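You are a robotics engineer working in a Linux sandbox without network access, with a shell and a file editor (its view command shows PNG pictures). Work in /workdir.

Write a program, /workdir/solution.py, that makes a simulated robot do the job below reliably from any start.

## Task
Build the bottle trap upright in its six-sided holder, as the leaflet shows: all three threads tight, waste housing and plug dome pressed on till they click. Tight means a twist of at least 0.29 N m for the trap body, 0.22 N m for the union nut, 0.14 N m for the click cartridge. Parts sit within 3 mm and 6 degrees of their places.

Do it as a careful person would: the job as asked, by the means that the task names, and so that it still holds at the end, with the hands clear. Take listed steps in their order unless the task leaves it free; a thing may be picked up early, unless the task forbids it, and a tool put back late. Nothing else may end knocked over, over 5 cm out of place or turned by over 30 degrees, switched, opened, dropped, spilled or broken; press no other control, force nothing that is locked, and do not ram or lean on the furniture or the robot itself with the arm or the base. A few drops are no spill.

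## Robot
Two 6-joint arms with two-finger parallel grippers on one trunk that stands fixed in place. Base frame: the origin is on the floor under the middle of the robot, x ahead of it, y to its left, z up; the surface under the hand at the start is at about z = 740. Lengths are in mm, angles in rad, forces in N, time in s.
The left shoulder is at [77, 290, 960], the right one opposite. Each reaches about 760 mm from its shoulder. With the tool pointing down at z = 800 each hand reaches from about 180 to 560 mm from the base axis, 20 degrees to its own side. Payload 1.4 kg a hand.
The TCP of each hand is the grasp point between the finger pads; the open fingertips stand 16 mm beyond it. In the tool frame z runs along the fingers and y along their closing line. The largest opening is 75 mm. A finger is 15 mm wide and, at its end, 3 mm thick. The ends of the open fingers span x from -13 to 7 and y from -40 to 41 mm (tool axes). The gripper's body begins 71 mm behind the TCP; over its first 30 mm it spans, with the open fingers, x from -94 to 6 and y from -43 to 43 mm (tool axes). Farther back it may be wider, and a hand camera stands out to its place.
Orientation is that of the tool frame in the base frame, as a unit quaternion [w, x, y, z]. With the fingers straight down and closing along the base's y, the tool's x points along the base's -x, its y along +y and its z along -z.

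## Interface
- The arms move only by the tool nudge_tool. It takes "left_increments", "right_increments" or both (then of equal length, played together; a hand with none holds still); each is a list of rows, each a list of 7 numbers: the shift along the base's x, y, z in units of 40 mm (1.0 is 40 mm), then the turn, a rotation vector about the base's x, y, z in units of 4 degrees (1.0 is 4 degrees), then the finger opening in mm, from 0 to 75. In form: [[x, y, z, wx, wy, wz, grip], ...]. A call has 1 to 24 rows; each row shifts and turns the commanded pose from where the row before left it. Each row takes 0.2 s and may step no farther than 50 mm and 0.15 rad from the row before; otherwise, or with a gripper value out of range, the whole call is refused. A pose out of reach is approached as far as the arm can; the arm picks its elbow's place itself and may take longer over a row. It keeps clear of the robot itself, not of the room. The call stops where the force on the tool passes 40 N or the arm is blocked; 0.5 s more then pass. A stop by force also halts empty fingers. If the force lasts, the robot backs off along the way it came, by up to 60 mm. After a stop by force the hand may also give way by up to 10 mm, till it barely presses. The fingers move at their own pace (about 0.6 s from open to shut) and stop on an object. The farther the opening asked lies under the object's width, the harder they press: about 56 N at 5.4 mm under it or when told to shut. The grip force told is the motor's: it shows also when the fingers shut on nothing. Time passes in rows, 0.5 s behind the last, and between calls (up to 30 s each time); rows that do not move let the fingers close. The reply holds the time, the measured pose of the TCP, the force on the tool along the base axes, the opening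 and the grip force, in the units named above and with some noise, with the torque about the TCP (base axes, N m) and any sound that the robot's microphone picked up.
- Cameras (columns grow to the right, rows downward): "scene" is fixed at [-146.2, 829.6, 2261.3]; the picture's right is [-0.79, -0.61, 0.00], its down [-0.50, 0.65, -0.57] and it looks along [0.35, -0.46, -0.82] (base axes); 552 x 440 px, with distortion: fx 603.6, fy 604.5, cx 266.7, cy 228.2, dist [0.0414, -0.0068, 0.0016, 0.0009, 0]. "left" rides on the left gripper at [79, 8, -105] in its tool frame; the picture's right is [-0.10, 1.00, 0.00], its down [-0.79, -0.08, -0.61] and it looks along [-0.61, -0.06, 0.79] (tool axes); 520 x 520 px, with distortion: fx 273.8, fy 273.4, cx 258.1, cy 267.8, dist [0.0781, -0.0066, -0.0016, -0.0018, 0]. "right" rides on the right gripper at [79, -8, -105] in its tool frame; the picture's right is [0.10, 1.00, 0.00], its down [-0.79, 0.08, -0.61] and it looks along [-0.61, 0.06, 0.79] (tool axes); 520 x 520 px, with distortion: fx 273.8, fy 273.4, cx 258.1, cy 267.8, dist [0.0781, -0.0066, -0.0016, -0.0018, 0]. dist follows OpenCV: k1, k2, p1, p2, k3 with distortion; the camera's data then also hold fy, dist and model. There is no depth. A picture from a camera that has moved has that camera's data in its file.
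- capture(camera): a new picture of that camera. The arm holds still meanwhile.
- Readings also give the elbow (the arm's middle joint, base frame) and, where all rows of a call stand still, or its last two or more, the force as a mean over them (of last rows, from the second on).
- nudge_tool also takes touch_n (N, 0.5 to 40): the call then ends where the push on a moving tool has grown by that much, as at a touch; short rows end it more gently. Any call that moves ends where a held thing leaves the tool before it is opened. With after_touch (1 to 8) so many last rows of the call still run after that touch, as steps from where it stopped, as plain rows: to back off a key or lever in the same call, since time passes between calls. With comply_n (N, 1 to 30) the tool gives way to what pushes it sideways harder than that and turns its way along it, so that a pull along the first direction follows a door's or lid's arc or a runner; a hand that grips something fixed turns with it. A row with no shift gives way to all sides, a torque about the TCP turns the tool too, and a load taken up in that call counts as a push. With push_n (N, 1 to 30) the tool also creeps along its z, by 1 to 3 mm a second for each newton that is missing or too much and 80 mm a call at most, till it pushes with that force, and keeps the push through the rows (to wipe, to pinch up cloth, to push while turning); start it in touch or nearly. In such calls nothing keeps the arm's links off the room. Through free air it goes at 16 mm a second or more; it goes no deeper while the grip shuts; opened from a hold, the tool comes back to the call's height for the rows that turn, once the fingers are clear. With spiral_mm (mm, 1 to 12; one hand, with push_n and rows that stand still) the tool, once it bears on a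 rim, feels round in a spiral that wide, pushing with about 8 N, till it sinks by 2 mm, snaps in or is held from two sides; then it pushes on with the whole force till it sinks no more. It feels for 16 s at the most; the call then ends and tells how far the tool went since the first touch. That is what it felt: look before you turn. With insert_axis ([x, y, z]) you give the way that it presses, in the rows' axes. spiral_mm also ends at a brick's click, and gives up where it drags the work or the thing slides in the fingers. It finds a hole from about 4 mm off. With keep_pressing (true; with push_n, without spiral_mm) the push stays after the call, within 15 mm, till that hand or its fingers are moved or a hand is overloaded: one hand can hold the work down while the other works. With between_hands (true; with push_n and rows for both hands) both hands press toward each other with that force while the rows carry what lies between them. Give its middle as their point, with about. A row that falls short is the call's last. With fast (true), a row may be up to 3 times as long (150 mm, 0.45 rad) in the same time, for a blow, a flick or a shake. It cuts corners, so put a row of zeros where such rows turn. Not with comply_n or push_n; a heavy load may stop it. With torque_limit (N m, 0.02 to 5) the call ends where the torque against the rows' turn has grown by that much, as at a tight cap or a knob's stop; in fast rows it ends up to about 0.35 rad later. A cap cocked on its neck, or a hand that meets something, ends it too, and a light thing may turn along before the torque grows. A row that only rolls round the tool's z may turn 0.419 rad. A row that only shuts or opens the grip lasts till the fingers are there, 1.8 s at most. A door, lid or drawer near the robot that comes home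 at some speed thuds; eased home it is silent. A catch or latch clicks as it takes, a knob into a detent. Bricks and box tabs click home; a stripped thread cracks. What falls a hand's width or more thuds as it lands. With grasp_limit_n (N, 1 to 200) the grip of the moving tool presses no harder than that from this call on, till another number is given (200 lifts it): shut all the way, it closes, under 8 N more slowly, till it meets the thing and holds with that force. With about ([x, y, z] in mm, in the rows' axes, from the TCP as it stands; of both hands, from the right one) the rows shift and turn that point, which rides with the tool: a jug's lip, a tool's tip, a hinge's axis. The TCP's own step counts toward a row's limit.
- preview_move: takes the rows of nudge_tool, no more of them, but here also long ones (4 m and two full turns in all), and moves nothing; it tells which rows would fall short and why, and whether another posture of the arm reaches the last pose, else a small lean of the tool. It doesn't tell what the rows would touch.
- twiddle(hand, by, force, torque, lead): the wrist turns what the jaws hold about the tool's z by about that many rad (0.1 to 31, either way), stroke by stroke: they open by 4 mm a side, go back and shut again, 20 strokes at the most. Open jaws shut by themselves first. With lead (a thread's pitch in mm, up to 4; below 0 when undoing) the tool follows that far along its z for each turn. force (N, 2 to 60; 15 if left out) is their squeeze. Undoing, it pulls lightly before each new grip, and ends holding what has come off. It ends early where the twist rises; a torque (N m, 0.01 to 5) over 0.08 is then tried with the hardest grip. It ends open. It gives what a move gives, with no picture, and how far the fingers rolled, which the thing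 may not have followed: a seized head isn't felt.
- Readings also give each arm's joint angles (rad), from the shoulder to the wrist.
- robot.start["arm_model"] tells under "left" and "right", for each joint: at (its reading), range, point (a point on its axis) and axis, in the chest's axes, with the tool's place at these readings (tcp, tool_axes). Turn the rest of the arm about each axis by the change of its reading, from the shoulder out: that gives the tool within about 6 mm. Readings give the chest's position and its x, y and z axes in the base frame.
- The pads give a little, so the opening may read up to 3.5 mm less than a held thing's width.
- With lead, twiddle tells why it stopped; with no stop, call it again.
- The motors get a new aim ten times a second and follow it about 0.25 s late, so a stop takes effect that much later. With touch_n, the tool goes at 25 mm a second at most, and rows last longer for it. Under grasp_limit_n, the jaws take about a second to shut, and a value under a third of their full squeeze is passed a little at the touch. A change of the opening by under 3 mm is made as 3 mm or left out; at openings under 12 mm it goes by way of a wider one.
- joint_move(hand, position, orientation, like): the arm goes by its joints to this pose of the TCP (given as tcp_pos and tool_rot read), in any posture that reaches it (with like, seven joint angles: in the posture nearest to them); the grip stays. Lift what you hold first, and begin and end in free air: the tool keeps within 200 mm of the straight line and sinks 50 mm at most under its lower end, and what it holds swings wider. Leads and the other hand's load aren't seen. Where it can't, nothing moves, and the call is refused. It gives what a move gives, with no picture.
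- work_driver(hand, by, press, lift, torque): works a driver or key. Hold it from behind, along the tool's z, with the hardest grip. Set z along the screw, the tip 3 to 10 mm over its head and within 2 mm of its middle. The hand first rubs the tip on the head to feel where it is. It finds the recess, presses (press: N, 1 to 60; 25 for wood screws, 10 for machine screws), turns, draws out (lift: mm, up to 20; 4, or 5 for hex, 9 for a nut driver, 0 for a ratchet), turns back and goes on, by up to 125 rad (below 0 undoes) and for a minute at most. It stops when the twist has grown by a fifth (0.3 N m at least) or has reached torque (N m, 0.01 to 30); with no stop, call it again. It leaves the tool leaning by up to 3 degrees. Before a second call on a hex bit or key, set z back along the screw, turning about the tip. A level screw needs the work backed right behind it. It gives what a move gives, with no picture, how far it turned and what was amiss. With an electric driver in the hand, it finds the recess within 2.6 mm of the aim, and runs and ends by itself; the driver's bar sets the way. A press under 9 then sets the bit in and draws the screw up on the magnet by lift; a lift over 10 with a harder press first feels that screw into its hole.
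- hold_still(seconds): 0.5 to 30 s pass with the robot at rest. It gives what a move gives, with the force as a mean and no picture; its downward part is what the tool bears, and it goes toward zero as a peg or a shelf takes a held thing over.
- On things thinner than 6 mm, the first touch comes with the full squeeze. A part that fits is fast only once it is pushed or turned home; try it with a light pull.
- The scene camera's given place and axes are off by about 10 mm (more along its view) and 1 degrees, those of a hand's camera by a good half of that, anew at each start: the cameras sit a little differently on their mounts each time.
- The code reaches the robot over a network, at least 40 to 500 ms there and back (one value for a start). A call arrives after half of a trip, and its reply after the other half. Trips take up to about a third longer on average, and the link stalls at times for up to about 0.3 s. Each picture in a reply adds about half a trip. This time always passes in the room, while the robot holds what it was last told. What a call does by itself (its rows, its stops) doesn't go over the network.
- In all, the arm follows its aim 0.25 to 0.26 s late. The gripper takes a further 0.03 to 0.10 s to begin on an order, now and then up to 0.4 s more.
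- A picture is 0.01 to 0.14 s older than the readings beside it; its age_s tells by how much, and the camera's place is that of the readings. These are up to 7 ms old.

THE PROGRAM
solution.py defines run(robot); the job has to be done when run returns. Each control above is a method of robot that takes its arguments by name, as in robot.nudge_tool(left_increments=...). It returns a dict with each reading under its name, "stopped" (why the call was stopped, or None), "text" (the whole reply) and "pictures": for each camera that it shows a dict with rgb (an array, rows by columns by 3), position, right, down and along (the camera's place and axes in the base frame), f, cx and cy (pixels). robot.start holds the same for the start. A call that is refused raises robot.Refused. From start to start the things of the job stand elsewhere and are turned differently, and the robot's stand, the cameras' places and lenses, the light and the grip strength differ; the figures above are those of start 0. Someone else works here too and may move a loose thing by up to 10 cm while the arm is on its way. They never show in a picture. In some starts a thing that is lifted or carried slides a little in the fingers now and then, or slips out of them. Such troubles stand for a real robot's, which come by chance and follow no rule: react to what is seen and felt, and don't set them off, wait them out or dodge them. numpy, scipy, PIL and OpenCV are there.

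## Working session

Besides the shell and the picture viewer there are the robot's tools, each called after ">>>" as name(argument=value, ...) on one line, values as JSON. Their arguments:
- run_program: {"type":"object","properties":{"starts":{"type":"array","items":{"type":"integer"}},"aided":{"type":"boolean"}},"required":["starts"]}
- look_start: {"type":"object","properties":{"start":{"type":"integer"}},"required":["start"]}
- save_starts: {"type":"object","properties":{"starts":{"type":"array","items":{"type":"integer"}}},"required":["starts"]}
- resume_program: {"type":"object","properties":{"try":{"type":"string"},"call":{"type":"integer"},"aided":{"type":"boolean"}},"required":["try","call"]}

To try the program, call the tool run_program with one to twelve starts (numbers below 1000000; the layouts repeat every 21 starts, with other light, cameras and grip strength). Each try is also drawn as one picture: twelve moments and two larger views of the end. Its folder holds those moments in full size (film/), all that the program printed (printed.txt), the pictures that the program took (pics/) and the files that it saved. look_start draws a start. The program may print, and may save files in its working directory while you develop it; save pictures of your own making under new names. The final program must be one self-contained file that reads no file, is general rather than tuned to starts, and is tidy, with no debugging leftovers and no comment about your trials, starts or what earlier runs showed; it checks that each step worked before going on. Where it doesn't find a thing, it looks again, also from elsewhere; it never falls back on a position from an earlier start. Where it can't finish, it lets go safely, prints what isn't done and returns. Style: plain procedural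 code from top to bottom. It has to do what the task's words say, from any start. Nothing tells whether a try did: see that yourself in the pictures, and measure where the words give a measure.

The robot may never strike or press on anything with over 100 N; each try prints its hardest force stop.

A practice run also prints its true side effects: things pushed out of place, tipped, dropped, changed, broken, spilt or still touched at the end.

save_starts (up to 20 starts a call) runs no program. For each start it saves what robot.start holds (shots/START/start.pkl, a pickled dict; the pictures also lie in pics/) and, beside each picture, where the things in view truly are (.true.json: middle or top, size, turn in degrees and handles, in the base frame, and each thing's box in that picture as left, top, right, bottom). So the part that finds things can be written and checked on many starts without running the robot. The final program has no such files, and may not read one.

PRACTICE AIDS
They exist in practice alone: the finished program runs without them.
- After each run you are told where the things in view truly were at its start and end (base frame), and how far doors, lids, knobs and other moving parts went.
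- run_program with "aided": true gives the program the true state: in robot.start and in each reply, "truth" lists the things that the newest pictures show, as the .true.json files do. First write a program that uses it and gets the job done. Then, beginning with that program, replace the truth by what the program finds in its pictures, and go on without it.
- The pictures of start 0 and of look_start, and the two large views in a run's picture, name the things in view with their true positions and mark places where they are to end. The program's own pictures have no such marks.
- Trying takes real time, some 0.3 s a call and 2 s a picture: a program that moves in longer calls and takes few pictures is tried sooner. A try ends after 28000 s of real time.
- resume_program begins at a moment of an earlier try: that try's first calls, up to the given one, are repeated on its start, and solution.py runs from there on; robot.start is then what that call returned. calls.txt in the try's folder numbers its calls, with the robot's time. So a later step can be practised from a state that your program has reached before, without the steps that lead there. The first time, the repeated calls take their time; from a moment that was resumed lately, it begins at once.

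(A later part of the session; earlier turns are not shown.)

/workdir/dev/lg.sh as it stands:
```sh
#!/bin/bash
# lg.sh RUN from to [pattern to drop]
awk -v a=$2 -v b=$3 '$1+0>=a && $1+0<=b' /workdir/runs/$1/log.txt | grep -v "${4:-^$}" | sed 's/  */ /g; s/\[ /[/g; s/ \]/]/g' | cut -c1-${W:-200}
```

```bash
cd /workdir/dev && cat src/85_screw.py src/90_steps.py
```

```text
# ---------------------------------------------------------------- screwing

# For each thread: its pitch, the twist that is asked, and the one that is aimed at, as the readings are rough.
THREADS = {"body": (3.0, 0.29, 0.47), "nut": (3.0, 0.22, 0.43), "cartridge": (1.25, 0.14, 0.28)}


def true_up(hand, pose, others=()):
    """Brings the open hand just to a pose at the tower, by what its camera shows; gives how far off the arm is there."""
    shift = -register(look(hand), others)
    settle(hand, (pose[0] + shift, pose[1]))
    return shift


def close_in(hand, pose, others=()):
    """Takes the open hand to a pose at the tower, guided by its camera; gives how far off the arm is there."""
    travel(hand, backed(pose, 40))
    go_straight(hand, (pose[0] - register(look(hand), others), pose[1]), 8)
    return true_up(hand, pose, others)


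def brace(hand):
    """Holds the housing by its neck, from the side, so that it can't turn along."""
    foot, choices = S.places["housing"][0], []
    for aside in np.arange(0, 51, 5) * DEG:
        R = tool(bearing(foot - shoulder(hand)) - SIDE[hand] * aside, 90 * DEG)
        pose = foot - 2 * UP - 11 * R[:, 2], R
        choices.append((min(slack(hand, pose), slack(hand, backed(pose, 40)), 0.12) + 0.01 * aside, pose))
    S.grip[hand] = 70.0
    close_in(hand, max(choices, key=lambda choice: choice[0])[1])
    set_grip(hand, 0, grasp_limit_n=200)
    if abs(S.gap[hand] - 41) > 4:
        raise Trouble("the housing isn't held by its neck")


def let_loose(hand, opening, strained=True):
    """Takes the strain off the arm, opens the fingers and draws them back."""
    if strained:
        go_straight(hand, here(hand))
    set_grip(hand, opening)
    go_straight(hand, backed(aim(hand)), 10)


def stroke_pose(name, foot, heading, tilt):
    return compose((foot + UP, np.eye(3)), grasp(name, 0, heading, tilt))


def plan_strokes(name, foot, hand, opening):
    """The lean and the first and last heading for long strokes round a part."""
    nearest, plans = surroundings(obstacles([name])), []
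    balls = hand_balls(hand, opening)
    its_balls = arm_balls(OTHER[hand], here(OTHER[hand]), hand_balls(OTHER[hand], 70))
    for tilt in (0, 12, 22, 30, 37, 45, 52, 60, 68, 76):
        run = 0
        for heading in bearing(foot - shoulder(hand)) + np.arange(-110, 111, 5) * DEG:
            pose = stroke_pose(name, foot, heading, tilt * DEG)
            own = arm_balls(hand, pose, balls)
            fine = min(slack(hand, pose), slack(hand, backed(pose, 40)) + 0.04) > 0.1 and nearest(own) > -0.5 and apart(own, its_balls) > 6
            run = run + 1 if fine else 0
            plans.append((min(run, 25) + 0.05 * run - 0.15 * abs(tilt - 22), tilt * DEG, heading, run - 1))
    _, tilt, first, steps = max(plans)
    if steps < 5:
        raise Trouble(f"no room to turn the {name}")
    spare = max(steps - 24, 0) * 2.5 * DEG
    return tilt, first - spare, first - steps * 5 * DEG + spare


def screw(name, hand):
    """Turns a part down its thread, stroke by stroke, till the twist shows that it is tight; gives how far it turned."""
    pitch, asked, wanted = THREADS[name]
    (foot, axes), width = S.places[name], PARTS[name].grips[0][0]
    length = 2 * np.pi * (foot - seat_pose(name)[0])[2] / pitch
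    S.grip[hand] = opening = 40.0 if name == "cartridge" else 72.0
    tilt, first, last = plan_strokes(name, foot, hand, opening)
    middle = (first + last) / 2
    offsets = {middle: close_in(hand, stroke_pose(name, foot, middle, tilt)) + aim(hand)[0] - here(hand)[0]}
    turned_by, idle, twists, best, careful = 0.0, [], [0, 0], 0.0, 0

    def heading():
        return first + wrap(bearing(-aim(hand)[1][:, 0]) - first)

    def foot_after(angle):
        return foot - min(turned_by + max(angle, 0), length) * pitch / (2 * np.pi) * UP

    def turn_to(goal, step, lift=0.0, **options):
        start, known = heading(), sorted(offsets)
        angles = np.linspace(start, goal, int(abs(goal - start) / (step * DEG)) + 2)[1:]
        shifts = np.transpose([np.interp(angles, known, [offsets[angle][k] for angle in known]) for k in range(3)])
        shifts[:-2] += lift * UP
        reply = follow(hand, [stroke_pose(name, foot_after(start - angle) + shift, angle, tilt) for angle, shift in zip(angles, shifts)], **options)
        return reply, start - heading()

    while best < wanted and turned_by < length + 1.2 * 2 * np.pi and first - last > 15 * DEG:
        if S.grip[hand] or heading() < last + 0.5 * DEG:
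            set_grip(hand, opening)
            if "out of reach" in turn_to(first, 6.5, 2.5)[0]["text"]:
                first = min(heading(), first) - 4 * DEG
                continue
            if first not in offsets:
                offsets[first] = true_up(hand, stroke_pose(name, foot_after(0), first, tilt)) + aim(hand)[0] - here(hand)[0]
            set_grip(hand, 0, grasp_limit_n=200)
            if abs(S.gap[hand] - width + 1) > 4:
                first, S.grip[hand] = first - 15 * DEG, opening
                continue
        if careful:
            reply, angle = turn_to(heading() - 1.5 * DEG, 2)
            twists.append(reply[hand + "_torque"][2] - np.median(idle or [0.07]))
            best, careful = max(best, np.mean(twists[-3:])), 4 if twists[-1] > 0.5 * asked else careful - 1
        else:
            near_end = turned_by + first - last > length - np.pi / 2
            reply, angle = turn_to(last, 2.5 if near_end else 5, torque_limit=0.5 * wanted)
            careful = 4 if reply["stopped"] or reply[hand + "_torque"][2] > np.median(idle or [0.07]) + asked else 0
            idle += [reply[hand + "_torque"][2]] * (not careful and not near_end)
        turned_by += angle
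        S.places[name] = foot_after(0), rz(-turned_by) @ axes
        if "out of reach" in reply["text"]:
            last = heading() + 4 * DEG
    let_loose(hand, opening)
    if best < asked + 0.04:
        raise Trouble(f"the {name} doesn't get tight")
    return turned_by
# ---------------------------------------------------------------- the steps of the job

def loose_parts():
    return [name for name in PARTS if name not in S.built and name not in [held.name for held in S.hold.values()]]


def survey():
    """Learns the arms' errors and where everything is."""
    for hand in SIDE:
        park(hand)
    if not any(find_workplace([look("scene")]) > 0.4 for _ in range(3)):
        raise Trouble("the holder isn't to be seen")
    views = []
    for hand in SIDE:
        views += calibrate(hand)
        park(hand)
    views += look_round()
    for view in views:
        locate_view(view)
    find_leaflet(views)
    missing = find_parts(views, list(PARTS))
    if missing:
        views += look_round(views)
        missing = find_parts(views, missing)
        find_parts(views, missing, fallen=True)
    S.unseen, S.lost_at = False, S.fixed["holder"][0]


def rise_clear(hand):
    """Draws a hand back and up from the table."""
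    for _ in range(4):
        pose = backed(aim(hand), 40)
        if aim(hand)[0][2] < TABLE + 130 and slack(hand, pose, JOINT_LOW[2]) > 0.02:
            go_straight(hand, pose)


def find_again(name, near, fallen=False):
    """Looks for a part that isn't where it was: close by, then farther round, then on all the table."""
    S.places.pop(name, None)
    for hand in SIDE:
        rise_clear(hand)
    S.unseen, S.lost_at, views = True, np.array([*near[:2], TABLE]), []
    for spots in ([S.lost_at] * 2, [S.lost_at + 110 * level(a) for a in np.arange(4) * np.pi / 2]):
        for spot in spots:
            views.append(view_of(spot, 300, views))
        if not find_parts(views, [name], fallen):
            break
    else:
        views += look_round(views)
        if name in find_parts(views, loose_parts(), fallen=True):
            raise Trouble(f"the {name} isn't to be found")
    S.unseen = False


def lift(hand):
    """Lifts the held part off the table, or clear of the tower."""
    foot = place(here(hand), S.hold[hand].pose[0])
    top = max(pose[0][2] + top_of(name) for name, pose in tower())
    shift_by(hand, (15 + max(top - foot[2], 0) * (norm((foot - S.fixed["holder"][0])[:2]) < 20)) * UP, 8)


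def take(name, hand, way):
    """Picks a resting part up; tells whether that worked, and else notes where the part now is."""
    hold, (width, _, aside) = grasp(name, *way), PARTS[name].grips[way[0]]
    park(OTHER[hand])
    S.grip[hand], S.watcher = opening_for(name, way[0]), None
    S.tried.append(compose(grounded(name, S.places[name]), hold))
    travel(hand, backed(S.tried[-1]))
    for within in (14, 4, 4, 4):
        before = S.places[name]
        fit = see_resting(look(hand), name, before, within)
        if fit.support < (0.3 if within > 4 else 0.15):
            find_again(name, centre_of(name, before))
            return False
        S.places[name], goal = fit.pose, compose(fit.pose, hold)
        if within > 4:
            balls, nearest = hand_balls(hand, S.grip[hand]), surroundings(obstacles([name]))
            if not merit(hand, compose(grounded(name, fit.pose), hold), balls, nearest, 4.5, 0.5):
                return False
            go_straight(hand, backed(goal, 30))
            go_straight(hand, goal, 10)
        settle(hand, goal)
        if norm(here(hand)[0] - goal[0]) > 6:
            go_straight(hand, backed(here(hand)))
            return False
        if within == 4 and norm(fit.pose[0] - before[0]) < 2:
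            break
    seen = compose(invert(here(hand)), fit.pose)[0]
    set_grip(hand, 0, grasp_limit_n=12 if aside else PARTS[name].squeeze)
    if not max(width - 5, 1.2) < S.gap[hand] < width + 4:
        let_loose(hand, opening_for(name, way[0]))
        return False
    at, R = invert(hold if aside else grasp(name, *way[:3]))
    S.hold[hand] = SimpleNamespace(name=name, way=way, width=min(width, S.gap[hand]), rest=S.places.pop(name), pose=(np.array([seen[0], at[1], seen[2]]), R))
    lift(hand)
    go_straight(hand, backed(aim(hand), 40))
    view = look(hand)
    fit = see_held(view, name)
    if fit.support > 0.33 and not way[3]:
        S.hold[hand].pose = compose(invert(view.tool), fit.pose)
    return True


def let_go(hand, pose, strained=True):
    """Opens the fingers on a part that will rest at a pose, and draws them back."""
    held = S.hold.pop(hand)
    S.places[held.name] = pose
    let_loose(hand, 14 if by_wall(held.name) else opening_for(held.name, held.way[0]), strained)


def put_down(hand, pose):
    """Sets the held part down on the table."""
    name = S.hold[hand].name
    at, R = compose(pose, invert(S.hold[hand].pose))
    park(OTHER[hand])
    travel(hand, (at + 40 * UP, R))
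    start = at + 10 * UP, R
    go_straight(hand, start, 8)
    settle(hand, start)
    lower(hand, start, UP, 14, 8)
    let_go(hand, pose)
    fit = see_resting(look(hand), name, pose, 20)
    if fit.support > 0.33:
        S.places[name] = fit.pose


def shift_part(name):
    """Puts a part where there is room to take it well; tells whether that worked."""
    options = pick_options(name)
    plan = plan_move(name, options) if options else (0,)
    if not plan[0]:
        raise Trouble(f"the {name} is out of reach")
    _, hand, way, pose = plan
    if take(name, hand, way):
        put_down(hand, pose)
        return True
    return False


def fetch(name):
    """Takes a part in such a way that it can be put in its place; gives the hand and the part's turn there."""
    shifts = 0
    for _ in range(8):
        worth, *plan = plan_direct(name, pick_options(name))
        if worth <= (0.3, 0.1, 0.0)[min(shifts, 2)]:
            shifts += shift_part(name)
        elif take(name, *plan[:2]):
            return plan[0], plan[2]
    raise Trouble(f"the {name} can't be picked up")


def put_in(name, hand, yaw):
    """Brings the held part over the one that it goes on and lowers it till it rests there; a ring stays just above, to be dropped."""
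    part = PARTS[name]
    top = top_of(part.mate) + (PARTS[part.mate].seat if part.mate in PARTS else 0)
    above, depth = max(rise(name), top - part.seat) + 20, top - part.seat - part.let_go
    at, R = compose(seat_pose(name, yaw, above), invert(S.hold[hand].pose))
    travel(hand, (at + 14 * UP, R))
    go_straight(hand, (at, R), 5)
    down = at - (above - part.let_go) * UP, R
    watch(OTHER[hand], place(S.fixed["holder"], top * UP), [(at, R), down, backed(down)])
    if depth < 0:
        line_up(name, hand, yaw, -depth, 0.8, 6)
        return
    for trial in range(7):
        (at, R), axis = line_up(name, hand, yaw, 7, 0.8, 4)
        start = at + 2 * axis + 0.9 * (trial > 1) * level(2.4 * trial), R
        steer(hand, start, 3)
        settle(hand, start)
        if lower(hand, start, axis, depth + 2, 2 + part.free) > depth - 1:
            return
        steer(hand, (start[0] + 8 * axis, R))
    raise Trouble(f"the {name} doesn't go on the {part.mate}")


def see_seated(name, hand):
    """Measures a part in the tower: the fit, with how far it is off its place and how it leans. A ring may be wedged or hang on the rim."""
    part, pose = PARTS[name], S.places[name]
    guesses, anchor = [pose], part.height / 2
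    views, _ = look_at_tower(hand, [(name, pose)])
    if by_wall(name):
        views, hang = [stencil(view, PATCHES[name][0]) for view in views], rise(name)
        guesses += [(pose[0] + hang / 2 * UP + aside * low, turn(np.cross(UP, low) * steep * hang / part.radius) @ pose[1])
                    for low in map(level, np.arange(12) * np.pi / 6) for aside, steep in ((1, 0.4), (5, 0.85))]
    fit = see_in_tower(views, name, guesses, anchor, [], upright_spread(name, *((1.5, 3) if by_wall(name) else (3, 2))))
    fit.miss, fit.lean = fit.point - place(seat_pose(name), anchor * UP), fit.pose[1][:, 2] * [1, 1, 0]
    fit.centred = fit.support > 0.26 and norm(fit.miss[:2]) < (2.8 if by_wall(name) else 5)
    return fit


def press_ring(name, hand, low):
    """Presses a ring down with the open fingers, one on its high side and one on its low side, toward which it is shifted by low."""
    part, choices = PARTS[name], []
    opening, seated = 2 * part.grips[0][2] - 2.4, seat_pose(name)[0] + part.height * UP + low
    nearest, balls = surroundings(obstacles([name, part.mate])), hand_balls(hand, opening)
    for aside in np.arange(0, 360, 10) * DEG:
        for tilt in (12, 22, 30, 43, 56):
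            R = tool(bearing(low) + aside, tilt * DEG)
            pose = seated - R @ (FINGER[3] * [1, 0, 1]), R
            choices.append((merit(hand, pose, balls, nearest, elbow=BENT_ELBOW) * (0.1 + np.sin(aside) ** 2) * np.cos(tilt * DEG), pose))
    worth, (at, R) = max(choices, key=lambda choice: choice[0])
    if worth:
        S.grip[hand], depth = opening, rise(name) + 3
        start = at + depth * UP + close_in(hand, (at + depth * UP, R), [(name, S.places[name])]), R
        lower(hand, start, UP, depth, 4)
        steer(hand, start)
        go_straight(hand, backed(aim(hand)), 10)


def flatten_ring(name, hand):
    """Presses a ring down that is wedged on its way."""
    for aside in (0.8, 1.5, 2.2):
        fit = see_seated(name, hand)
        if not fit.centred or fit.miss[2] < 2.7:
            break
        press_ring(name, hand, aside * unit(fit.lean))


def check_seat(name, hand, above=0.0):
    """Tells whether a part sits at most so far over its place, looking again from elsewhere if it doesn't seem to; gives the best fit too."""
    fits, play = [], 3 if by_wall(name) else 1
    for trial in range(4):
        if trial:
            hand = S.watcher or hand
            watch(OTHER[hand], centre_of(name, S.places[name]), [aim(hand)])
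        fits.append(see_seated(name, hand))
        fit = fits[-1]
        if fit.centred and fit.miss[2] < above + 2.7 * play and norm(fit.lean) < 6 * DEG * play:
            return True, fit
    return False, max(fits, key=lambda fit: fit.support)


def make_way():
    """Moves the later parts that can't stay where they are."""
    for name in loose_parts()[1:]:
        for _ in range(4):
            if not in_the_way(name) or shift_part(name):
                break


def build_in(name):
    """Puts a part in its place, and presses it home if it is to click."""
    for lost in loose_parts():
        if lost not in S.places:
            find_again(lost, S.lost_at, fallen=True)
    make_way()
    hand, yaw = fetch(name)
    put_in(name, hand, yaw)
    if name in CLICKS and not any(press(hand, most) for most in (28, 34)):
        raise Trouble(f"the {name} doesn't click")
    above = PARTS[name].let_go * (name in THREADS)
    let_go(hand, seat_pose(name, yaw, above), not by_wall(name))
    S.built.append(name)
    if by_wall(name):
        flatten_ring(name, hand)
    sits, fit = check_seat(name, hand, above)
    if not sits:
        S.built.remove(name)
        S.places[name], S.lost_at = fit.pose, S.fixed["holder"][0]
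        if fit.support < 0.35:
            del S.places[name]
        raise Trouble(f"the {name} doesn't sit in its place")


def tighten(name):
    """Screws a part tight with the nearer hand."""
    near = min(SIDE, key=lambda hand: norm(S.fixed["holder"][0] - shoulder(hand)))
    S.watcher = None
    park(OTHER[near])
    if name == "cartridge":
        park(near)
        brace(OTHER[near])
    screw(name, near)
    free_hands()
    S.places[name] = seat_pose(name)[0], S.places[name][1]
    if not check_seat(name, near)[0]:
        raise Trouble(f"the {name} isn't screwed home")


def free_hands():
    """Puts back what the hands carry, and lets go of what they grip."""
    for hand in SIDE:
        if hand in S.hold:
            S.command[hand] = S.read[hand]
            lift(hand)
            put_down(hand, S.hold[hand].rest)
        elif not S.grip[hand]:
            let_loose(hand, 70)


def persist(tries, step, *name):
    """Does a step; where it goes wrong, frees the hands and begins it again."""
    for left in range(tries)[::-1]:
        try:
            free_hands()
            return step(*name)
        except (Trouble, S.robot.Refused) as trouble:
            S.command = dict(S.read)
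            if not left:
                raise
            print(f"{trouble}: trying again")


def run(robot):
    begin(robot)
    to_do = list(PARTS)
    try:
        persist(3, survey)
        for name in PARTS:
            persist(6, build_in, name)
            if name in THREADS:
                persist(4, tighten, name)
            to_do.remove(name)
    except (Trouble, robot.Refused) as trouble:
        print(f"Stopped, as {trouble}. Not done: {', '.join(to_do)}")
    try:
        free_hands()
        for hand in SIDE:
            park(hand)
    except (Trouble, robot.Refused) as trouble:
        print(f"The hands aren't put away, as {trouble}")
    if not to_do:
        print("The trap is built.")
```

```bash
cd /workdir/dev && cat src/40_see.py src/45_shapes.py src/46_parts.py src/55_world.py
```

```text
# ---------------------------------------------------------------- pictures

# A shut finger in the tool frame: its outline as the hand's camera sees it, and convex pieces that cover it.
FINGER = np.array([[-43.1, 1.8, -28.8], [-18.4, 0.23, -0.3], [-4.4, 0.05, 14.8], [5.7, 0.23, 15.4],
                   [6.8, 2.47, 14.9], [6.8, 7.4, -12.3], [6.95, 22.5, -48.8]])
GRIPPER_PIECES = [np.vstack([FINGER[1:6], [[6.8, 0.6, -12.3], [-29, 0.9, -12.3]]]),
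                  np.vstack([FINGER[[0, 5, 6]], [[6.8, 0.6, -12.3], [-29, 0.9, -12.3], [7, 25, -75], [7, 2, -75], [-75, 2, -60]]]),
                  np.array([[7, 25, -60], [7, -40, -60], [40, 25, -110], [40, -40, -110], [-80, 25, -60], [-80, -40, -60]])]
FINGERS, COVERED = 1, 2  # marks for what hides a pixel


def make_view(picture, hand=None):
    """A picture with its camera's true pose, what is hidden in it, and a store for images that are worked out from it."""
    u, _, vt = np.linalg.svd(np.array([picture["right"], picture["down"], picture["along"]], float).T)
    view = SimpleNamespace(lens=picture, rgb=picture["rgb"], hand=hand, pose=(np.array(picture["position"], float), u @ vt))
    view.hidden, view.store = np.zeros(view.rgb.shape[:2], np.uint8), {}
    if hand:
        view.read = with_backlash(hand, compose(view.pose, invert(mount(hand))))
        view.gap = S.gap[hand]
        locate_view(view)
    return view


def planes(view):
    """The colour planes in which edges are sought."""
    if "planes" not in view.store:
        red, green, blue = np.moveaxis(16 * np.sqrt(view.rgb.astype(np.float32) + 4), 2, 0)
        view.store["planes"] = cv2.GaussianBlur(np.dstack([(red + green + blue) / 3, 1.5 * (red - green), 0.4 * (red + green) - 0.8 * blue]), (0, 0), 0.6)
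    return view.store["planes"]


def locate_view(view):
    view.tool = true_pose(view.hand, view.read)
    view.pose = compose(view.tool, mount(view.hand, S.errors[view.hand]))
    view.hidden = np.zeros_like(view.hidden)
    for piece, mark in zip(GRIPPER_PIECES, (FINGERS, FINGERS, COVERED)):
        for side in (1, -1):
            hide(view, place(view.tool, (piece + [0, view.gap / 2, 0]) * [1, side, 1]), mark)


def hide_hand(view, hand, point):
    """Marks where the other hand's fingers stand in front of a point."""
    for side in (1, -1):
        pieces = [place(here(hand), (piece + [0, S.gap[hand] / 2, 0]) * [1, side, 1]) for piece in GRIPPER_PIECES]
        if norm((pieces[0][1] - view.pose[0])[:2]) < norm((point - view.pose[0])[:2]) + 5:
            for piece in pieces:
                hide(view, piece, COVERED, 3)


def hide(view, corners, mark, margin=2):
    """Marks the part of the picture that a convex thing covers."""
    between = np.vstack([(share * corners[:, None] + (1 - share) * corners).reshape(-1, 3) for share in (0.5, 0.7, 0.9)])
    between = between[(between - view.pose[0]) @ view.pose[1][:, 2] > 12]
    if len(between):
        hull = cv2.convexHull(np.round(np.clip(pixels(view, between), -3000, 3000)).astype(np.int32))
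        cv2.fillConvexPoly(view.hidden, hull, mark)
        cv2.polylines(view.hidden, [hull], True, mark, 2 * margin)


def look(camera):
    picture = S.robot.capture(camera=camera)["pictures"][camera]
    return make_view(picture, camera if camera in SIDE else None)


def lens_pixels(lens, points):
    depth = np.maximum(points[..., 2], 1e-3)
    x, y = points[..., 0] / depth, points[..., 1] / depth
    k1, k2, p1, p2 = lens.get("dist", [0] * 4)[:4]
    r2 = np.minimum(x * x + y * y, 4)
    k = 1 + k1 * r2 + k2 * r2 * r2
    return np.stack([lens["f"] * (x * k + 2 * p1 * x * y + p2 * (r2 + 2 * x * x)) + lens["cx"],
                     lens.get("fy", lens["f"]) * (y * k + p1 * (r2 + 2 * y * y) + 2 * p2 * x * y) + lens["cy"]], -1)


def pixels(view, points):
    return lens_pixels(view.lens, (np.asarray(points, float) - view.pose[0]) @ view.pose[1])


def sample(image, uv, blend=cv2.INTER_LINEAR):
    """The image at a grid or list of pixel places; zero outside."""
    if uv.ndim == 2:
        return sample(image, uv[None], blend)[0]
    return cv2.remap(image, np.clip(uv.astype(np.float32), -9, 9999), None, blend)


def in_sight(view, uv, between=False):
    """Which pixel places are in the picture and not hidden; the fingers don't hide what is between them."""
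    height, width = view.hidden.shape
    within = (np.abs(uv[..., 0] - width / 2) < width / 2 - 5) & (np.abs(uv[..., 1] - height / 2) < height / 2 - 5)
    return within & (sample(view.hidden, uv, cv2.INTER_NEAREST) <= FINGERS * between)


def trace(view, outline, pose):
    """An outline's points that a picture shows: in space, in pixels, their normals, and if they lie between the fingers."""
    points, tangents = outline(place(invert(pose), view.pose[0]))
    points = np.vstack([place(pose, points), view.pose[0] - view.pose[1][:, 2]])
    between = np.abs((points - view.tool[0]) @ view.tool[1][:, 1]) < view.gap / 2 + 1 if view.hand else np.zeros(len(points), bool)
    uv = pixels(view, points)
    seen = in_sight(view, uv, between) & ((points - view.pose[0]) @ view.pose[1][:, 2] > 20)
    along = unit(pixels(view, points[seen] + 0.05 * tangents[seen[:-1]] @ pose[1].T) - uv[seen])
    return points[seen], uv[seen], along[:, ::-1] * [-1, 1], between[seen]


def find_edges(view, uv, normals, reach, colour=None, between=np.zeros(1, bool)):
    """For each point, how far along its normal the best edge lies, and how clear that edge is."""
    steps = np.arange(-reach - 1.5, reach + 1.51, 0.5)
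    lines = uv[:, None] + steps[None, :, None] * normals[:, None]
    along = (normals[:, ::-1] * [1, -1])[:, None]
    profile = sum(sample(planes(view), lines + k * along) for k in (-1, 0, 1)) / 3
    change = profile[:, 2:] - profile[:, :-2]
    slope = norm(change) if colour is None else np.maximum(change @ colour, 0)
    steps = steps[1:-1]
    middle = slope[:, 1:-1]
    peak = (middle >= slope[:, :-2]) & (middle > slope[:, 2:]) & in_sight(view, lines[:, 2:-2], between[:, None])
    merit = peak * np.minimum(middle, 25) ** 0.7 * np.exp(-0.5 * (steps[1:-1] / (0.6 * reach)) ** 2)
    best = merit.argmax(1) + 1
    a, b, c = (slope[np.arange(len(uv)), best + k] for k in (-1, 0, 1))
    found = merit.max(1) > 0
    offset = steps[best] + 0.25 * (a - c) / np.minimum(a - 2 * b + c, -1e-6)
    return np.where(found, offset, 0), found * np.clip((b - 1.5) / 8, 0, 1)


def edge_terms(view, outline, pose, reach, colour=None):
    """An outline's misses in a picture, their weights, and how a shift and turn of the pose changes them."""
    points, uv, normals, between = trace(view, outline, pose)
    if not len(points):
        return np.zeros(0), np.zeros(0), np.zeros((0, 6))
    misses, weights = find_edges(view, uv, normals, reach, colour, between)
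    shift = np.stack([((pixels(view, points + 0.05 * e) - uv) * normals).sum(1) / 0.05 for e in np.eye(3)], 1)
    return misses, weights, np.hstack([shift, np.cross(points - pose[0], shift)])


def sight_lines(views, point):
    """The directions in which pictures aren't trusted: where both hands see a thing, its distance from each follows from the other's picture."""
    return [unit(point - view.pose[0]) * (len({view.hand for view in views}) > 1) for view in views]


def fit_pose(views, outline, pose, spread, reaches=(6, 4, 3, 2, 1.5), colour=None, centre=None, farther=0.0):
    """Moves a thing's pose till its outline lies on the pictures' edges.

    spread tells how far the pose may stray from centre (the first pose if left out): three shifts and
    three turns in the base axes, or their covariance. The fit's support is the share of the outline found.
    """
    centre = pose if centre is None else centre
    spread = np.asarray(spread, float)
    prior = np.eye(6 + len(views)) / 25
    prior[:6, :6] = np.diag(spread ** -2.0) if spread.ndim == 1 else np.linalg.inv(spread)
    sights, farther = sight_lines(views, pose[0]), farther + np.zeros(len(views))
    for reach in reaches:
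        terms = [edge_terms(view, outline, (pose[0] + by * sight, pose[1]), reach, colour) for view, sight, by in zip(views, sights, farther)]
        misses, weights, J = (np.concatenate(t) for t in zip(*terms))
        J = np.hstack([J, np.vstack([np.outer(t[2][:, :3] @ sight, own) for t, sight, own in zip(terms, sights, np.eye(len(views)))])])
        strayed = np.r_[pose[0] - centre[0], turn_vector(pose[1] @ centre[1].T), farther]
        step = 0 * strayed
        for scale in (reach, reach / 2, reach / 3, reach / 4):
            trust = weights / (1 + ((misses - J @ step) / scale) ** 2) ** 2 / max(reach / 2, 1.0) ** 2
            information = J.T @ (J * trust[:, None])
            step = np.linalg.solve(information + prior, J.T @ (trust * misses) - prior @ strayed)
        pose, farther = (pose[0] + step[:3], turn(step[3:6]) @ pose[1]), farther + step[6:]
    hits = np.sqrt(weights) * np.exp(-0.5 * ((misses - J @ step) / 0.6) ** 2)
    by_view = np.split(hits, np.cumsum([len(t[0]) for t in terms])[:-1])
    return SimpleNamespace(pose=pose, farther=farther, information=information[:6, :6], count=len(hits), support=hits.sum() / max(len(hits), 1),
                           least=min((part.mean() for part in by_view if len(part) > 10), default=0),
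                           strayed=(strayed + step) @ prior @ (strayed + step))


def edge_maps(view, blur):
    """How clear an edge there is at each pixel, for eight directions, stacked into one image; clutter counts against it."""
    if blur not in view.store:
        gx, gy = (cv2.Sobel(planes(view), cv2.CV_32F, k, 1 - k, scale=1 / 8) for k in (1, 0))
        xx, xy, yy = (gx * gx).sum(2), (gx * gy).sum(2), (gy * gy).sum(2)
        angle = np.arctan2(2 * xy, xx - yy) / 2
        slope = np.sqrt(np.hypot(2 * xy, xx - yy))
        grid = np.dstack(np.meshgrid(*(np.arange(n, dtype=np.float32) for n in slope.shape[::-1])))
        across = np.dstack([np.cos(angle), np.sin(angle)])
        crest = slope >= np.maximum(sample(slope, grid + across), sample(slope, grid - across))
        clear = crest * np.sqrt(np.clip((slope - 1.5) / 7, 0, 1))
        maps = [clear * np.cos(angle - k * np.pi / 8) ** 12 for k in range(8)]
        maps = [np.minimum(2.5 * blur * cv2.GaussianBlur(m, (0, 0), blur), 1) for m in np.float32(maps)]
        view.store[blur] = np.uint8(np.vstack([120 * (m + 1 - 0.7 * cv2.blur(m, (21, 21))) + 0.5 for m in maps]))
    return view.store[blur]


def scan(view, outline, pose, shifts, blur=1.0):
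    """For each shift of a thing, how much of its outline then lies on edges: the sum, and how many points show."""
    points, _, normals, between = trace(view, outline, pose)
    if not len(points):
        return np.zeros(len(shifts)), np.zeros(len(shifts))
    uv = lens_pixels(view.lens, np.float32((points - view.pose[0]) @ view.pose[1]) + np.float32(shifts @ view.pose[1])[:, None])
    seen = in_sight(view, uv, between)
    uv[..., 1] += view.hidden.shape[0] * (np.round(np.arctan2(normals[:, 1], normals[:, 0]) * 8 / np.pi) % 8)
    return (sample(edge_maps(view, blur), uv) * seen).sum(1) / 120 - seen.sum(1), seen.sum(1)


def peaks(scores, places, apart, count):
    """The indices of the best scores whose places lie apart."""
    scores, found = np.array(scores, float), []
    while len(found) < count and scores.max() > -np.inf:
        found.append(scores.argmax())
        scores[norm(places - places[found[-1]]) < apart] = -np.inf
    return found


def freeze(outline, pose, views):
    """An outline that stays as the cameras see it at this pose."""
    eyes = np.array([place(invert(pose), view.pose[0]) for view in views])
    shown = [outline(eye) for eye in eyes]
    return lambda eye: shown[norm(eyes - eye).argmin()]


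def locate(views, outline, guesses, spread):
    """Finds a thing within twice the spread (a covariance) of one of some guessed poses; the first is the likeliest."""
    sizes, axes = np.linalg.eigh(spread[:3, :3])
    pixel = min(norm(guesses[0][0] - view.pose[0]) / view.lens["f"] for view in views)
    for blur in (1.0, 1.5, 2.2, 3.2):
        step = 1.4 * blur * pixel
        counts = (2 * np.sqrt(sizes) / step).astype(int)
        if np.prod(2 * counts + 1) < min(5000, 15000 / len(guesses)):
            break
    shifts = np.stack(np.meshgrid(*(np.arange(-n, n + 1) * step for n in counts)), -1).reshape(-1, 3) @ axes.T
    penalty = 0.01 * (shifts @ np.linalg.inv(spread[:3, :3]) * shifts).sum(1)
    finds = []
    for guess in guesses:
        frozen = freeze(outline, guess, views)
        total, count = np.sum([scan(view, frozen, guess, shifts - np.outer(shifts @ sight, sight), blur)
                               for view, sight in zip(views, sight_lines(views, guess[0]))], 0)
        scores = total / max(count.max(), 1) - penalty
        finds += [(scores[k], guess, frozen, shifts[k], max(count.max(), 1)) for k in peaks(scores, shifts, 2.5 * step, 3)]
    fits = []
    for _, guess, frozen, shift, count in sorted(finds, key=lambda find: -find[0])[:min(2 + len(guesses), 8)]:
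        fit = fit_pose(views, frozen, (guess[0] + shift, guess[1]), spread, (2 + 2 * blur, 3, 2, 1.5), centre=guess)
        fits.append((fit.support * min(fit.count / count + 0.2, 1) - 0.01 * fit.strayed + 0.02 * (guess is guesses[0]), fit, guess))
    _, fit, guess = max(fits, key=lambda fit: fit[0])
    return fit_pose(views, outline, fit.pose, spread, (2, 1.5), centre=guess, farther=fit.farther)
# ---------------------------------------------------------------- turned shapes

def turned(profile, pose=(np.zeros(3), np.eye(3))):
    """A solid of revolution from its profile: corners (radius, height, shows as a crease), counter-clockwise."""
    profile = np.array(profile, float)
    section = np.zeros((int(5 * profile[:, 1].max()) + 12, int(5 * profile[:, 0].max()) + 7), np.uint8)
    cv2.fillPoly(section, [np.round(80 * (profile[:, :2] + [0, 1])).astype(np.int32)], 1, shift=4)
    return SimpleNamespace(profile=profile, pose=pose, section=cv2.erode(section, np.ones((4, 4), np.uint8)))


def shifted(pieces, pose):
    return [SimpleNamespace(**{**vars(piece), "pose": compose(pose, piece.pose)}) for piece in pieces]


def inside(pieces, points):
    found = np.zeros(points.shape[:-1], bool)
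    for piece in pieces:
        local = (points - piece.pose[0]) @ piece.pose[1]
        uv = 5 * np.stack([np.hypot(local[..., 0], local[..., 1]), local[..., 2] + 1], -1)
        found |= sample(piece.section, uv, cv2.INTER_NEAREST) > 0
    return found


def turned_edges(piece, eye, spacing):
    """Points and directions along the rims and flanks of a turned piece that may show from the eye."""
    eye = place(invert(piece.pose), eye)
    toward, far = bearing(eye), np.hypot(*eye[:2])
    corners = piece.profile[:, :2]
    sides = np.roll(corners, -1, 0) - corners
    normals = unit(sides[:, ::-1] * [1, -1])
    points, tangents = [np.zeros((0, 3))], [np.zeros((0, 3))]
    for k, (radius, height, crease) in enumerate(piece.profile):
        if radius > 1:
            angles = np.linspace(-np.pi, np.pi, 2 * int(np.pi * radius / spacing) + 6, endpoint=False)
            sight = unit(np.c_[far * np.cos(angles) - radius, far * np.sin(angles), 0 * angles + eye[2] - height])[:, ::2]
            before, after = sight @ normals[k - 1], sight @ normals[k]
            rim = (before * after < 0) & (normals[k - 1] @ sides[k] < 0)
            shows = rim | (np.minimum(before, after) > 0.12) & bool(crease)
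            ways = np.c_[np.cos(angles + toward), np.sin(angles + toward), 0 * angles][shows]
            points.append(radius * ways + [0, 0, height])
            tangents.append(np.cross(UP, ways) * np.where(before > 0, -1, 1)[shows, None])
        if normals[k, 0] > 0.05 and norm(sides[k]) > 2.5:
            cosine = (radius - normals[k, 1] * (eye[2] - height) / normals[k, 0]) / max(far, 1e-6)
            count = int(norm(sides[k]) / spacing) + 1
            for side in (1, -1) if abs(cosine) < 1 else ():
                plane = np.array([level(toward + side * np.arccos(cosine)), UP])
                points.append((corners[k] + sides[k] * (np.arange(count)[:, None] + 0.5) / count) @ plane)
                tangents.append(np.tile(-side * unit(sides[k]) @ plane, (count, 1)))
    return place(piece.pose, np.vstack(points)), np.vstack(tangents) @ piece.pose[1].T
# ---------------------------------------------------------------- the parts, in the leaflet's order

def part(profile, grips, squeeze, mate, seat, let_go=0.0, lying=None, slope=0.0, free=0.0):
    """Describes a part.

    grips: (width, height that the fingertips go down to, distance from the axis); squeeze: the grip in N; mate: what it goes on;
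    seat: its foot's height in the trap; let_go: how far above that it is let go; lying: its middle's height when it lies on its side;
    free: how far it goes down past its mate's top before the fit gets close.
    """
    radius = max(corner[0] for corner in profile)
    return SimpleNamespace(pieces=[turned(profile)], grips=[(*grip, 0)[:3] for grip in grips], squeeze=squeeze, mate=mate, seat=seat,
                           let_go=let_go, lying=lying or radius, slope=slope, free=free, height=max(corner[1] for corner in profile), radius=radius)


PARTS = {
    "cup": part([(0, 0, 0), (22, 0, 0), (22, 14, 0), (28, 19, 0), (28, 44, 1), (24.45, 44, 0), (24.45, 57.3, 0), (23.5, 58, 0),
                 (21.25, 58, 1), (21.25, 15, 0), (0, 15, 0)], [(56, 24)], 30, "holder", 8),
    "seal": part([(25.35, 1, 0), (26.1, 0, 0), (29, 0, 0), (30, 1, 0), (30, 3, 0), (29, 4, 0), (26.1, 4, 0), (25.35, 3, 0)],
                 [(4.6, -1.5, 27.7), (4.6, -1.5, -27.7)], 12, "cup", 52, 17),
    "body": part([(26.1, 0, 1), (29.7, 0, 1), (29.7, 14, 0), (28.1, 14, 0), (28.1, 53, 1), (25, 56, 1), (20.5, 56, 0), (20.5, 70, 0),
                  (19.5, 72, 0), (17.65, 72, 1), (17.65, 20, 0), (26.1, 20, 0)], [(41, 58), (60, 9)], 40, "cup", 56, 6, 28.3, 0.04),
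    "tube": part([(14, 0, 0), (15.4, 0, 0), (16, 0.8, 0), (16, 99.2, 0), (15.4, 100, 0), (14, 100, 1)], [(32, 74)], 30, "body", 84),
    "washer": part([(17.5, 0, 1), (19.1, 0, 1), (20.5, 8, 1), (16.4, 8, 1)], [(41, -2)], 12, "tube", 128, 3),
    "nut": part([(21.5, 0, 0), (25.8, 0, 1), (25.8, 21, 0), (24, 24, 1), (16.7, 24, 1), (16.7, 21, 0), (21.5, 21, 0)], [(52, 5)], 30, "tube", 116, 6, free=18),
    "housing": part([(16.5, 0, 0), (21.1, 0, 1), (21.1, 19.3, 0), (24.1, 22, 0), (24.1, 40, 0), (29, 40, 0), (29, 44, 1), (21.5, 44, 0),
                     (21.5, 47.6, 0), (20.3, 49, 0), (18.65, 49, 1), (18.65, 20, 0), (0, 20, 0), (0, 19, 0), (16.5, 19, 0)], [(58, 33)], 200, "tube", 168, 1),
    "gasket": part([(22, 0, 0), (29, 0, 1), (29, 7, 0), (28, 8, 0), (22.8, 8, 0), (22, 7.2, 0)], [(7, 2.5, 25.5), (7, 2.5, -25.5)], 12, "housing", 212, 7.5),
    "strainer": part([(4.5, 0, 0), (16.3, 0, 0), (17.85, 1.5, 0), (17.85, 18, 0), (30, 18, 0), (29.25, 20.2, 1), (18, 22, 1),
                      (15.6, 18, 1), (15.6, 2, 0), (4.5, 2, 0)], [(60, 11), (5, 20, 26)], 25, "housing", 201, 12),
    "cartridge": part([(0, 0, 0), (3, 0, 0), (3.75, 1, 0), (3.75, 18, 0), (10.9, 18, 1), (10.9, 50, 1), (4.1, 50, 0), (4.1, 57.3, 0),
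                       (3.3, 58, 0), (0, 58, 0)], [(22, 40), (22, 30), (22, 36)], 30, "strainer", 186, 5, free=18),
    "dome": part([(0, 0, 0), (12.3, 0, 0), (12.3, 9, 0), (29, 9, 0), (28.2, 16.4, 1), (21, 19.2, 0), (11, 21.3, 0), (0, 22, 0)],
                 [(58, 5)], 200, "cartridge", 236, 1),
}
PARTS["body"].pieces.append(turned([(13.15, 20, 0), (15.8, 20, 0), (15.8, 47, 1), (13.15, 47, 1)], (np.array([0, 0, 35.0]), ry(np.pi / 2))))
CLICKS = "housing", "dome"
CUP_FOOT = 45.0, 14.0  # across flats, height


def foot_edges(eye):
    """The edges of the cup's six-sided foot that face the eye."""
    corners = hexagon(CUP_FOOT[0])
    points, tangents = prism_edges(corners, 0, CUP_FOOT[1], eye, 3, rim_only=True)
    heights = np.arange(1.0, CUP_FOOT[1], 1.5)
    upright = np.array([[*corner, z] for corner in corners for z in heights])
    low = points[:, 2] < 1
    return np.vstack([points[low], upright]), np.vstack([tangents[low], np.tile(UP, (len(upright), 1))])


def part_outline(name, others=(), pose=(np.zeros(3), np.eye(3)), anchor=0.0, spacing=3.0):
    """The outline of a part or the holder at a pose, less what it and other parts (name, pose) hide.

    It is given about the point at the height anchor on the part's axis.
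    """
    pieces = PARTS[name].pieces if name in PARTS else []
    covers = [piece for other, at in others for piece in shifted(PARTS[other].pieces, compose(invert(pose), at))]

    def solid(points):
        found = inside([*pieces, *covers], points)
        if name == "cup":
            found |= (across_flats(points) < CUP_FOOT[0] - 0.6) & (np.abs(points[..., 2] - CUP_FOOT[1] / 2) < CUP_FOOT[1] / 2 - 0.2)
            if "holder" in S.fixed and norm((pose[0] - S.fixed["holder"][0])[:2]) < 20:
                found |= holder_solid(place(compose(invert(S.fixed["holder"]), pose), points))
        return found

    def outline(eye):
        eye = eye + anchor * UP
        curves = [turned_edges(piece, eye, spacing) for piece in pieces] or [holder_outline(eye)]
        if name == "cup":
            above = curves[0][0][:, 2] > CUP_FOOT[1] + 0.5
            curves = [(curves[0][0][above], curves[0][1][above]), foot_edges(eye)]
        points, tangents = unhidden(curves, eye, solid, 100)
        return points - anchor * UP, tangents
    return outline
# ---------------------------------------------------------------- what stands on the table

# Blocks (middle, half size, turn) that make up the holder and the rack.
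FIXED_BLOCKS = {"holder": [([0, 0, 3], [50, 70, 3.5], 0)] + [([0, 0, 10], [20.9, 36.1, 9], k * np.pi / 3) for k in range(3)],
                "rack": [([0, 0, 3], [40, 120, 3.5], 0), ([0, 17.5, 10], [12, 93, 4], 0), ([0, -102, 14], [13, 13, 13], 0)]}
LEAFLET_LEAN, LEAFLET_HALF = 0.35, 210.0
TRUNK, TRUNK_HALF = np.array([0, 0, 830.0]), np.array([160, 430, 30.0])  # the slab that carries the arms


def part_blocks(name, pose):
    """Cylinders that cover a part."""
    blocks = []
    for piece in shifted(PARTS[name].pieces, pose):
        for (r0, z0, _), (r1, z1, _) in zip(piece.profile, np.roll(piece.profile, -1, 0)):
            if z1 > z0 + 1.5:
                blocks.append(((place(piece.pose, [0, 0, (z0 + z1) / 2]), piece.pose[1]), [max(r0, r1)] * 2 + [(z1 - z0) / 2], True))
    return blocks


def fixed_blocks(name):
    return [(compose(S.fixed[name], (middle, rz(yaw))), half, False) for middle, half, yaw in FIXED_BLOCKS[name]]


def seat_pose(name, yaw=0.0, above=0.0):
    return compose(S.fixed["holder"], ([0, 0, PARTS[name].seat + above], rz(yaw)))


def parts_before(name):
    return list(PARTS)[:list(PARTS).index(name)]


def obstacles(but=(), turn_of=None):
    """Blocks that cover everything the arms could hit, but for the named things: now, or when a part's turn has come."""
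    blocks = [((TRUNK, np.eye(3)), TRUNK_HALF + 13, False)] + [((shoulder(hand) - 35 * UP, np.eye(3)), [70, 70, 85], True) for hand in SIDE]
    if S.unseen:
        blocks.append(((np.array([0, 0, TABLE]), np.eye(3)), [1000, 1000, PARTS["tube"].height], False))
    for name, pose in S.fixed.items():
        if name == "leaflet" and name not in but:
            blocks.append((compose(pose, ([57, 0, 130], ry(LEAFLET_LEAN))), [10, 215, 145] + S.leaflet_doubt, False))
        elif name not in but:
            blocks += fixed_blocks(name)
    for name, pose in S.places.items():
        if name not in but:
            due = turn_of and name in parts_before(turn_of) and name not in S.built
            blocks += part_blocks(name, seat_pose(name) if due else pose)
    return blocks


def part_balls(name, pose):
    """Balls that roughly cover a part."""
    balls = []
    for (middle, axes), (radius, _, half), _ in part_blocks(name, pose):
        size = min(radius, max(half, 4))
        rim = [(radius - size) * level(a) for a in np.arange(8) * np.pi / 4]
        balls += [[*(middle + axes @ (at + [0, 0, z])), size] for at in rim for z in {size - half, 0, half - size} if z == 0 or half > size]
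    return np.array(balls)
```

```bash
cd /workdir/dev && ls ../runs | tail -30 && W=170 ./lg.sh 055_start58 112 160 | head -70
```

```text
052_start59
052_start60
052_start61
052_start62
053_start46
053_start47
053_start49
053_start53
053_start55
053_start58
053_start60
053_start63
053_start66
053_start72
053_start73
053_start83
054_start55
055_start46
055_start47
055_start49
055_start53
055_start55
055_start58
055_start60
055_start63
055_start66
055_start72
055_start73
055_start83
056_start60
 112 held cup 0.66/129 [-0.1 -0. 0.2] [-0. 0. 0.] gap 55.2 T[cup [640.0, 12.0] yaw -127.0 tilt 1 z [781.0, 840.0]]
 112 taken True gap 55.2
 112 ===== put_in cup right t247 cpu64
 115 watch left [514. 42. 873.]
 117 reg r [-2.1 -1.1 1.6] 0.58/108
 117 reg l [-2.8 -1.2 3.3] 0.43/165
 117 see holder 0.49(0.43)/273 moved [0.1 -0. -0.] at [0.1 -0. 19.] lean [0.3 -0.2] 
 117 see cup 0.66(0.59)/265 moved [-0.8 -0.1 -0.2] at [-4.6 -0.7 40.3] lean [0.7 -0.4] T[cup [504.0, -227.0] yaw -135.0 tilt 0 z [781.0, 839.0]]
 125 reg r [-3.3 0.1 1.4] 0.49/105
 125 reg l [-2.7 -1.2 3.4] 0.43/149
 125 see holder 0.45(0.42)/253 moved [0.1 -0.3 -0.] at [0.1 -0.3 18.9] lean [0.4 -0.3] 
 125 see cup 0.63(0.56)/278 moved [-0.7 0.9 0.3] at [-0.6 0.6 27.9] lean [0.4 -0.2] T[cup [509.0, -225.0] yaw -135.0 tilt 0 z [768.0, 827.0]]
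 129 reg r [-2.3 1.2 1.2] 0.51/104
 129 reg l [-2.9 -0.8 3.4] 0.43/148
 129 see holder 0.47(0.44)/250 moved [0.1 0.3 -0.] at [0.2 0. 18.9] lean [0.3 -0.4] 
 129 see cup 0.66(0.60)/276 moved [-0.6 0.5 -0.2] at [-0.4 0.1 26.4] lean [0.5 -0.2] T[cup [509.0, -226.0] yaw -135.0 tilt 0 z [767.0, 825.0]]
 134 lowered 5.7 of 13.0 at [505.1 -227.3 791.] lag [0.3 -0.7 -4.5] F [-11.7, -1.7, 14.6] T [-0.03, 0.19, -0.01] gap 55.2
 137 reg r [-1.1 0.1 0.7] 0.50/106
 137 reg l [-2.2 -1.2 3.2] 0.43/147
 137 see holder 0.47(0.44)/250 moved [0.3 -0.5 -0.1] at [0.3 -0.5 18.9] lean [0.3 -0.3] 
 137 see cup 0.65(0.54)/276 moved [-2.5 -0.9 0.2] at [-1.7 -2.1 22.8] lean [2.8 0.6] T[cup [509.0, -228.0] yaw -135.0 tilt 3 z [762.0, 823.0]]
 142 reg r [-3. -0.5 1.7] 0.56/107
 142 reg l [-2. -1.4 3.2] 0.42/149
 142 see holder 0.47(0.41)/256 moved [-0.2 0.5 0.1] at [0.1 -0. 19.] lean [0.3 -0.2] 
 142 see cup 0.64(0.55)/276 moved [0.5 0.4 0.5] at [0.4 0. 28.4] lean [0.7 -0.1] T[cup [510.0, -226.0] yaw -135.0 tilt 0 z [769.0, 827.0]]
 153 lowered 5.9 of 13.0 at [504.7 -228.2 790.5] lag [-1.1 0.1 -2.7] F [-10.0, -0.3, 11.4] T [-0.17, 0.22, -0.2] gap 55.2
 156 reg r [-0.6 -0.2 0.4] 0.48/105
 156 reg l [-2. -1.3 3.2] 0.42/147
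 156 see holder 0.45(0.43)/250 moved [0.1 0. -0.] at [0.1 0. 19.] lean [0.1 -0.3] 
 156 see cup 0.65(0.55)/272 moved [-4.5 -1.8 0.8] at [-3.7 -2.9 24.6] lean [3. 0.6] T[cup [507.0, -228.0] yaw -135.0 tilt 3 z [764.0, 825.0]]
 160 reg r [-3. -0.4 2.2] 0.58/112
 160 reg l [-2. -1.1 3.2] 0.42/149
 160 see holder 0.50(0.44)/260 moved [0. 0.1 0.] at [0.1 0.1 19.] lean [0.3 -0.2] 
 160 see cup 0.62(0.54)/274 moved [0. 0.9 0.5] at [-0.4 0.2 28.7] lean [0.4 0.1] T[cup [509.0, -226.0] yaw -135.0 tilt 0 z [769.0, 828.0]]
```

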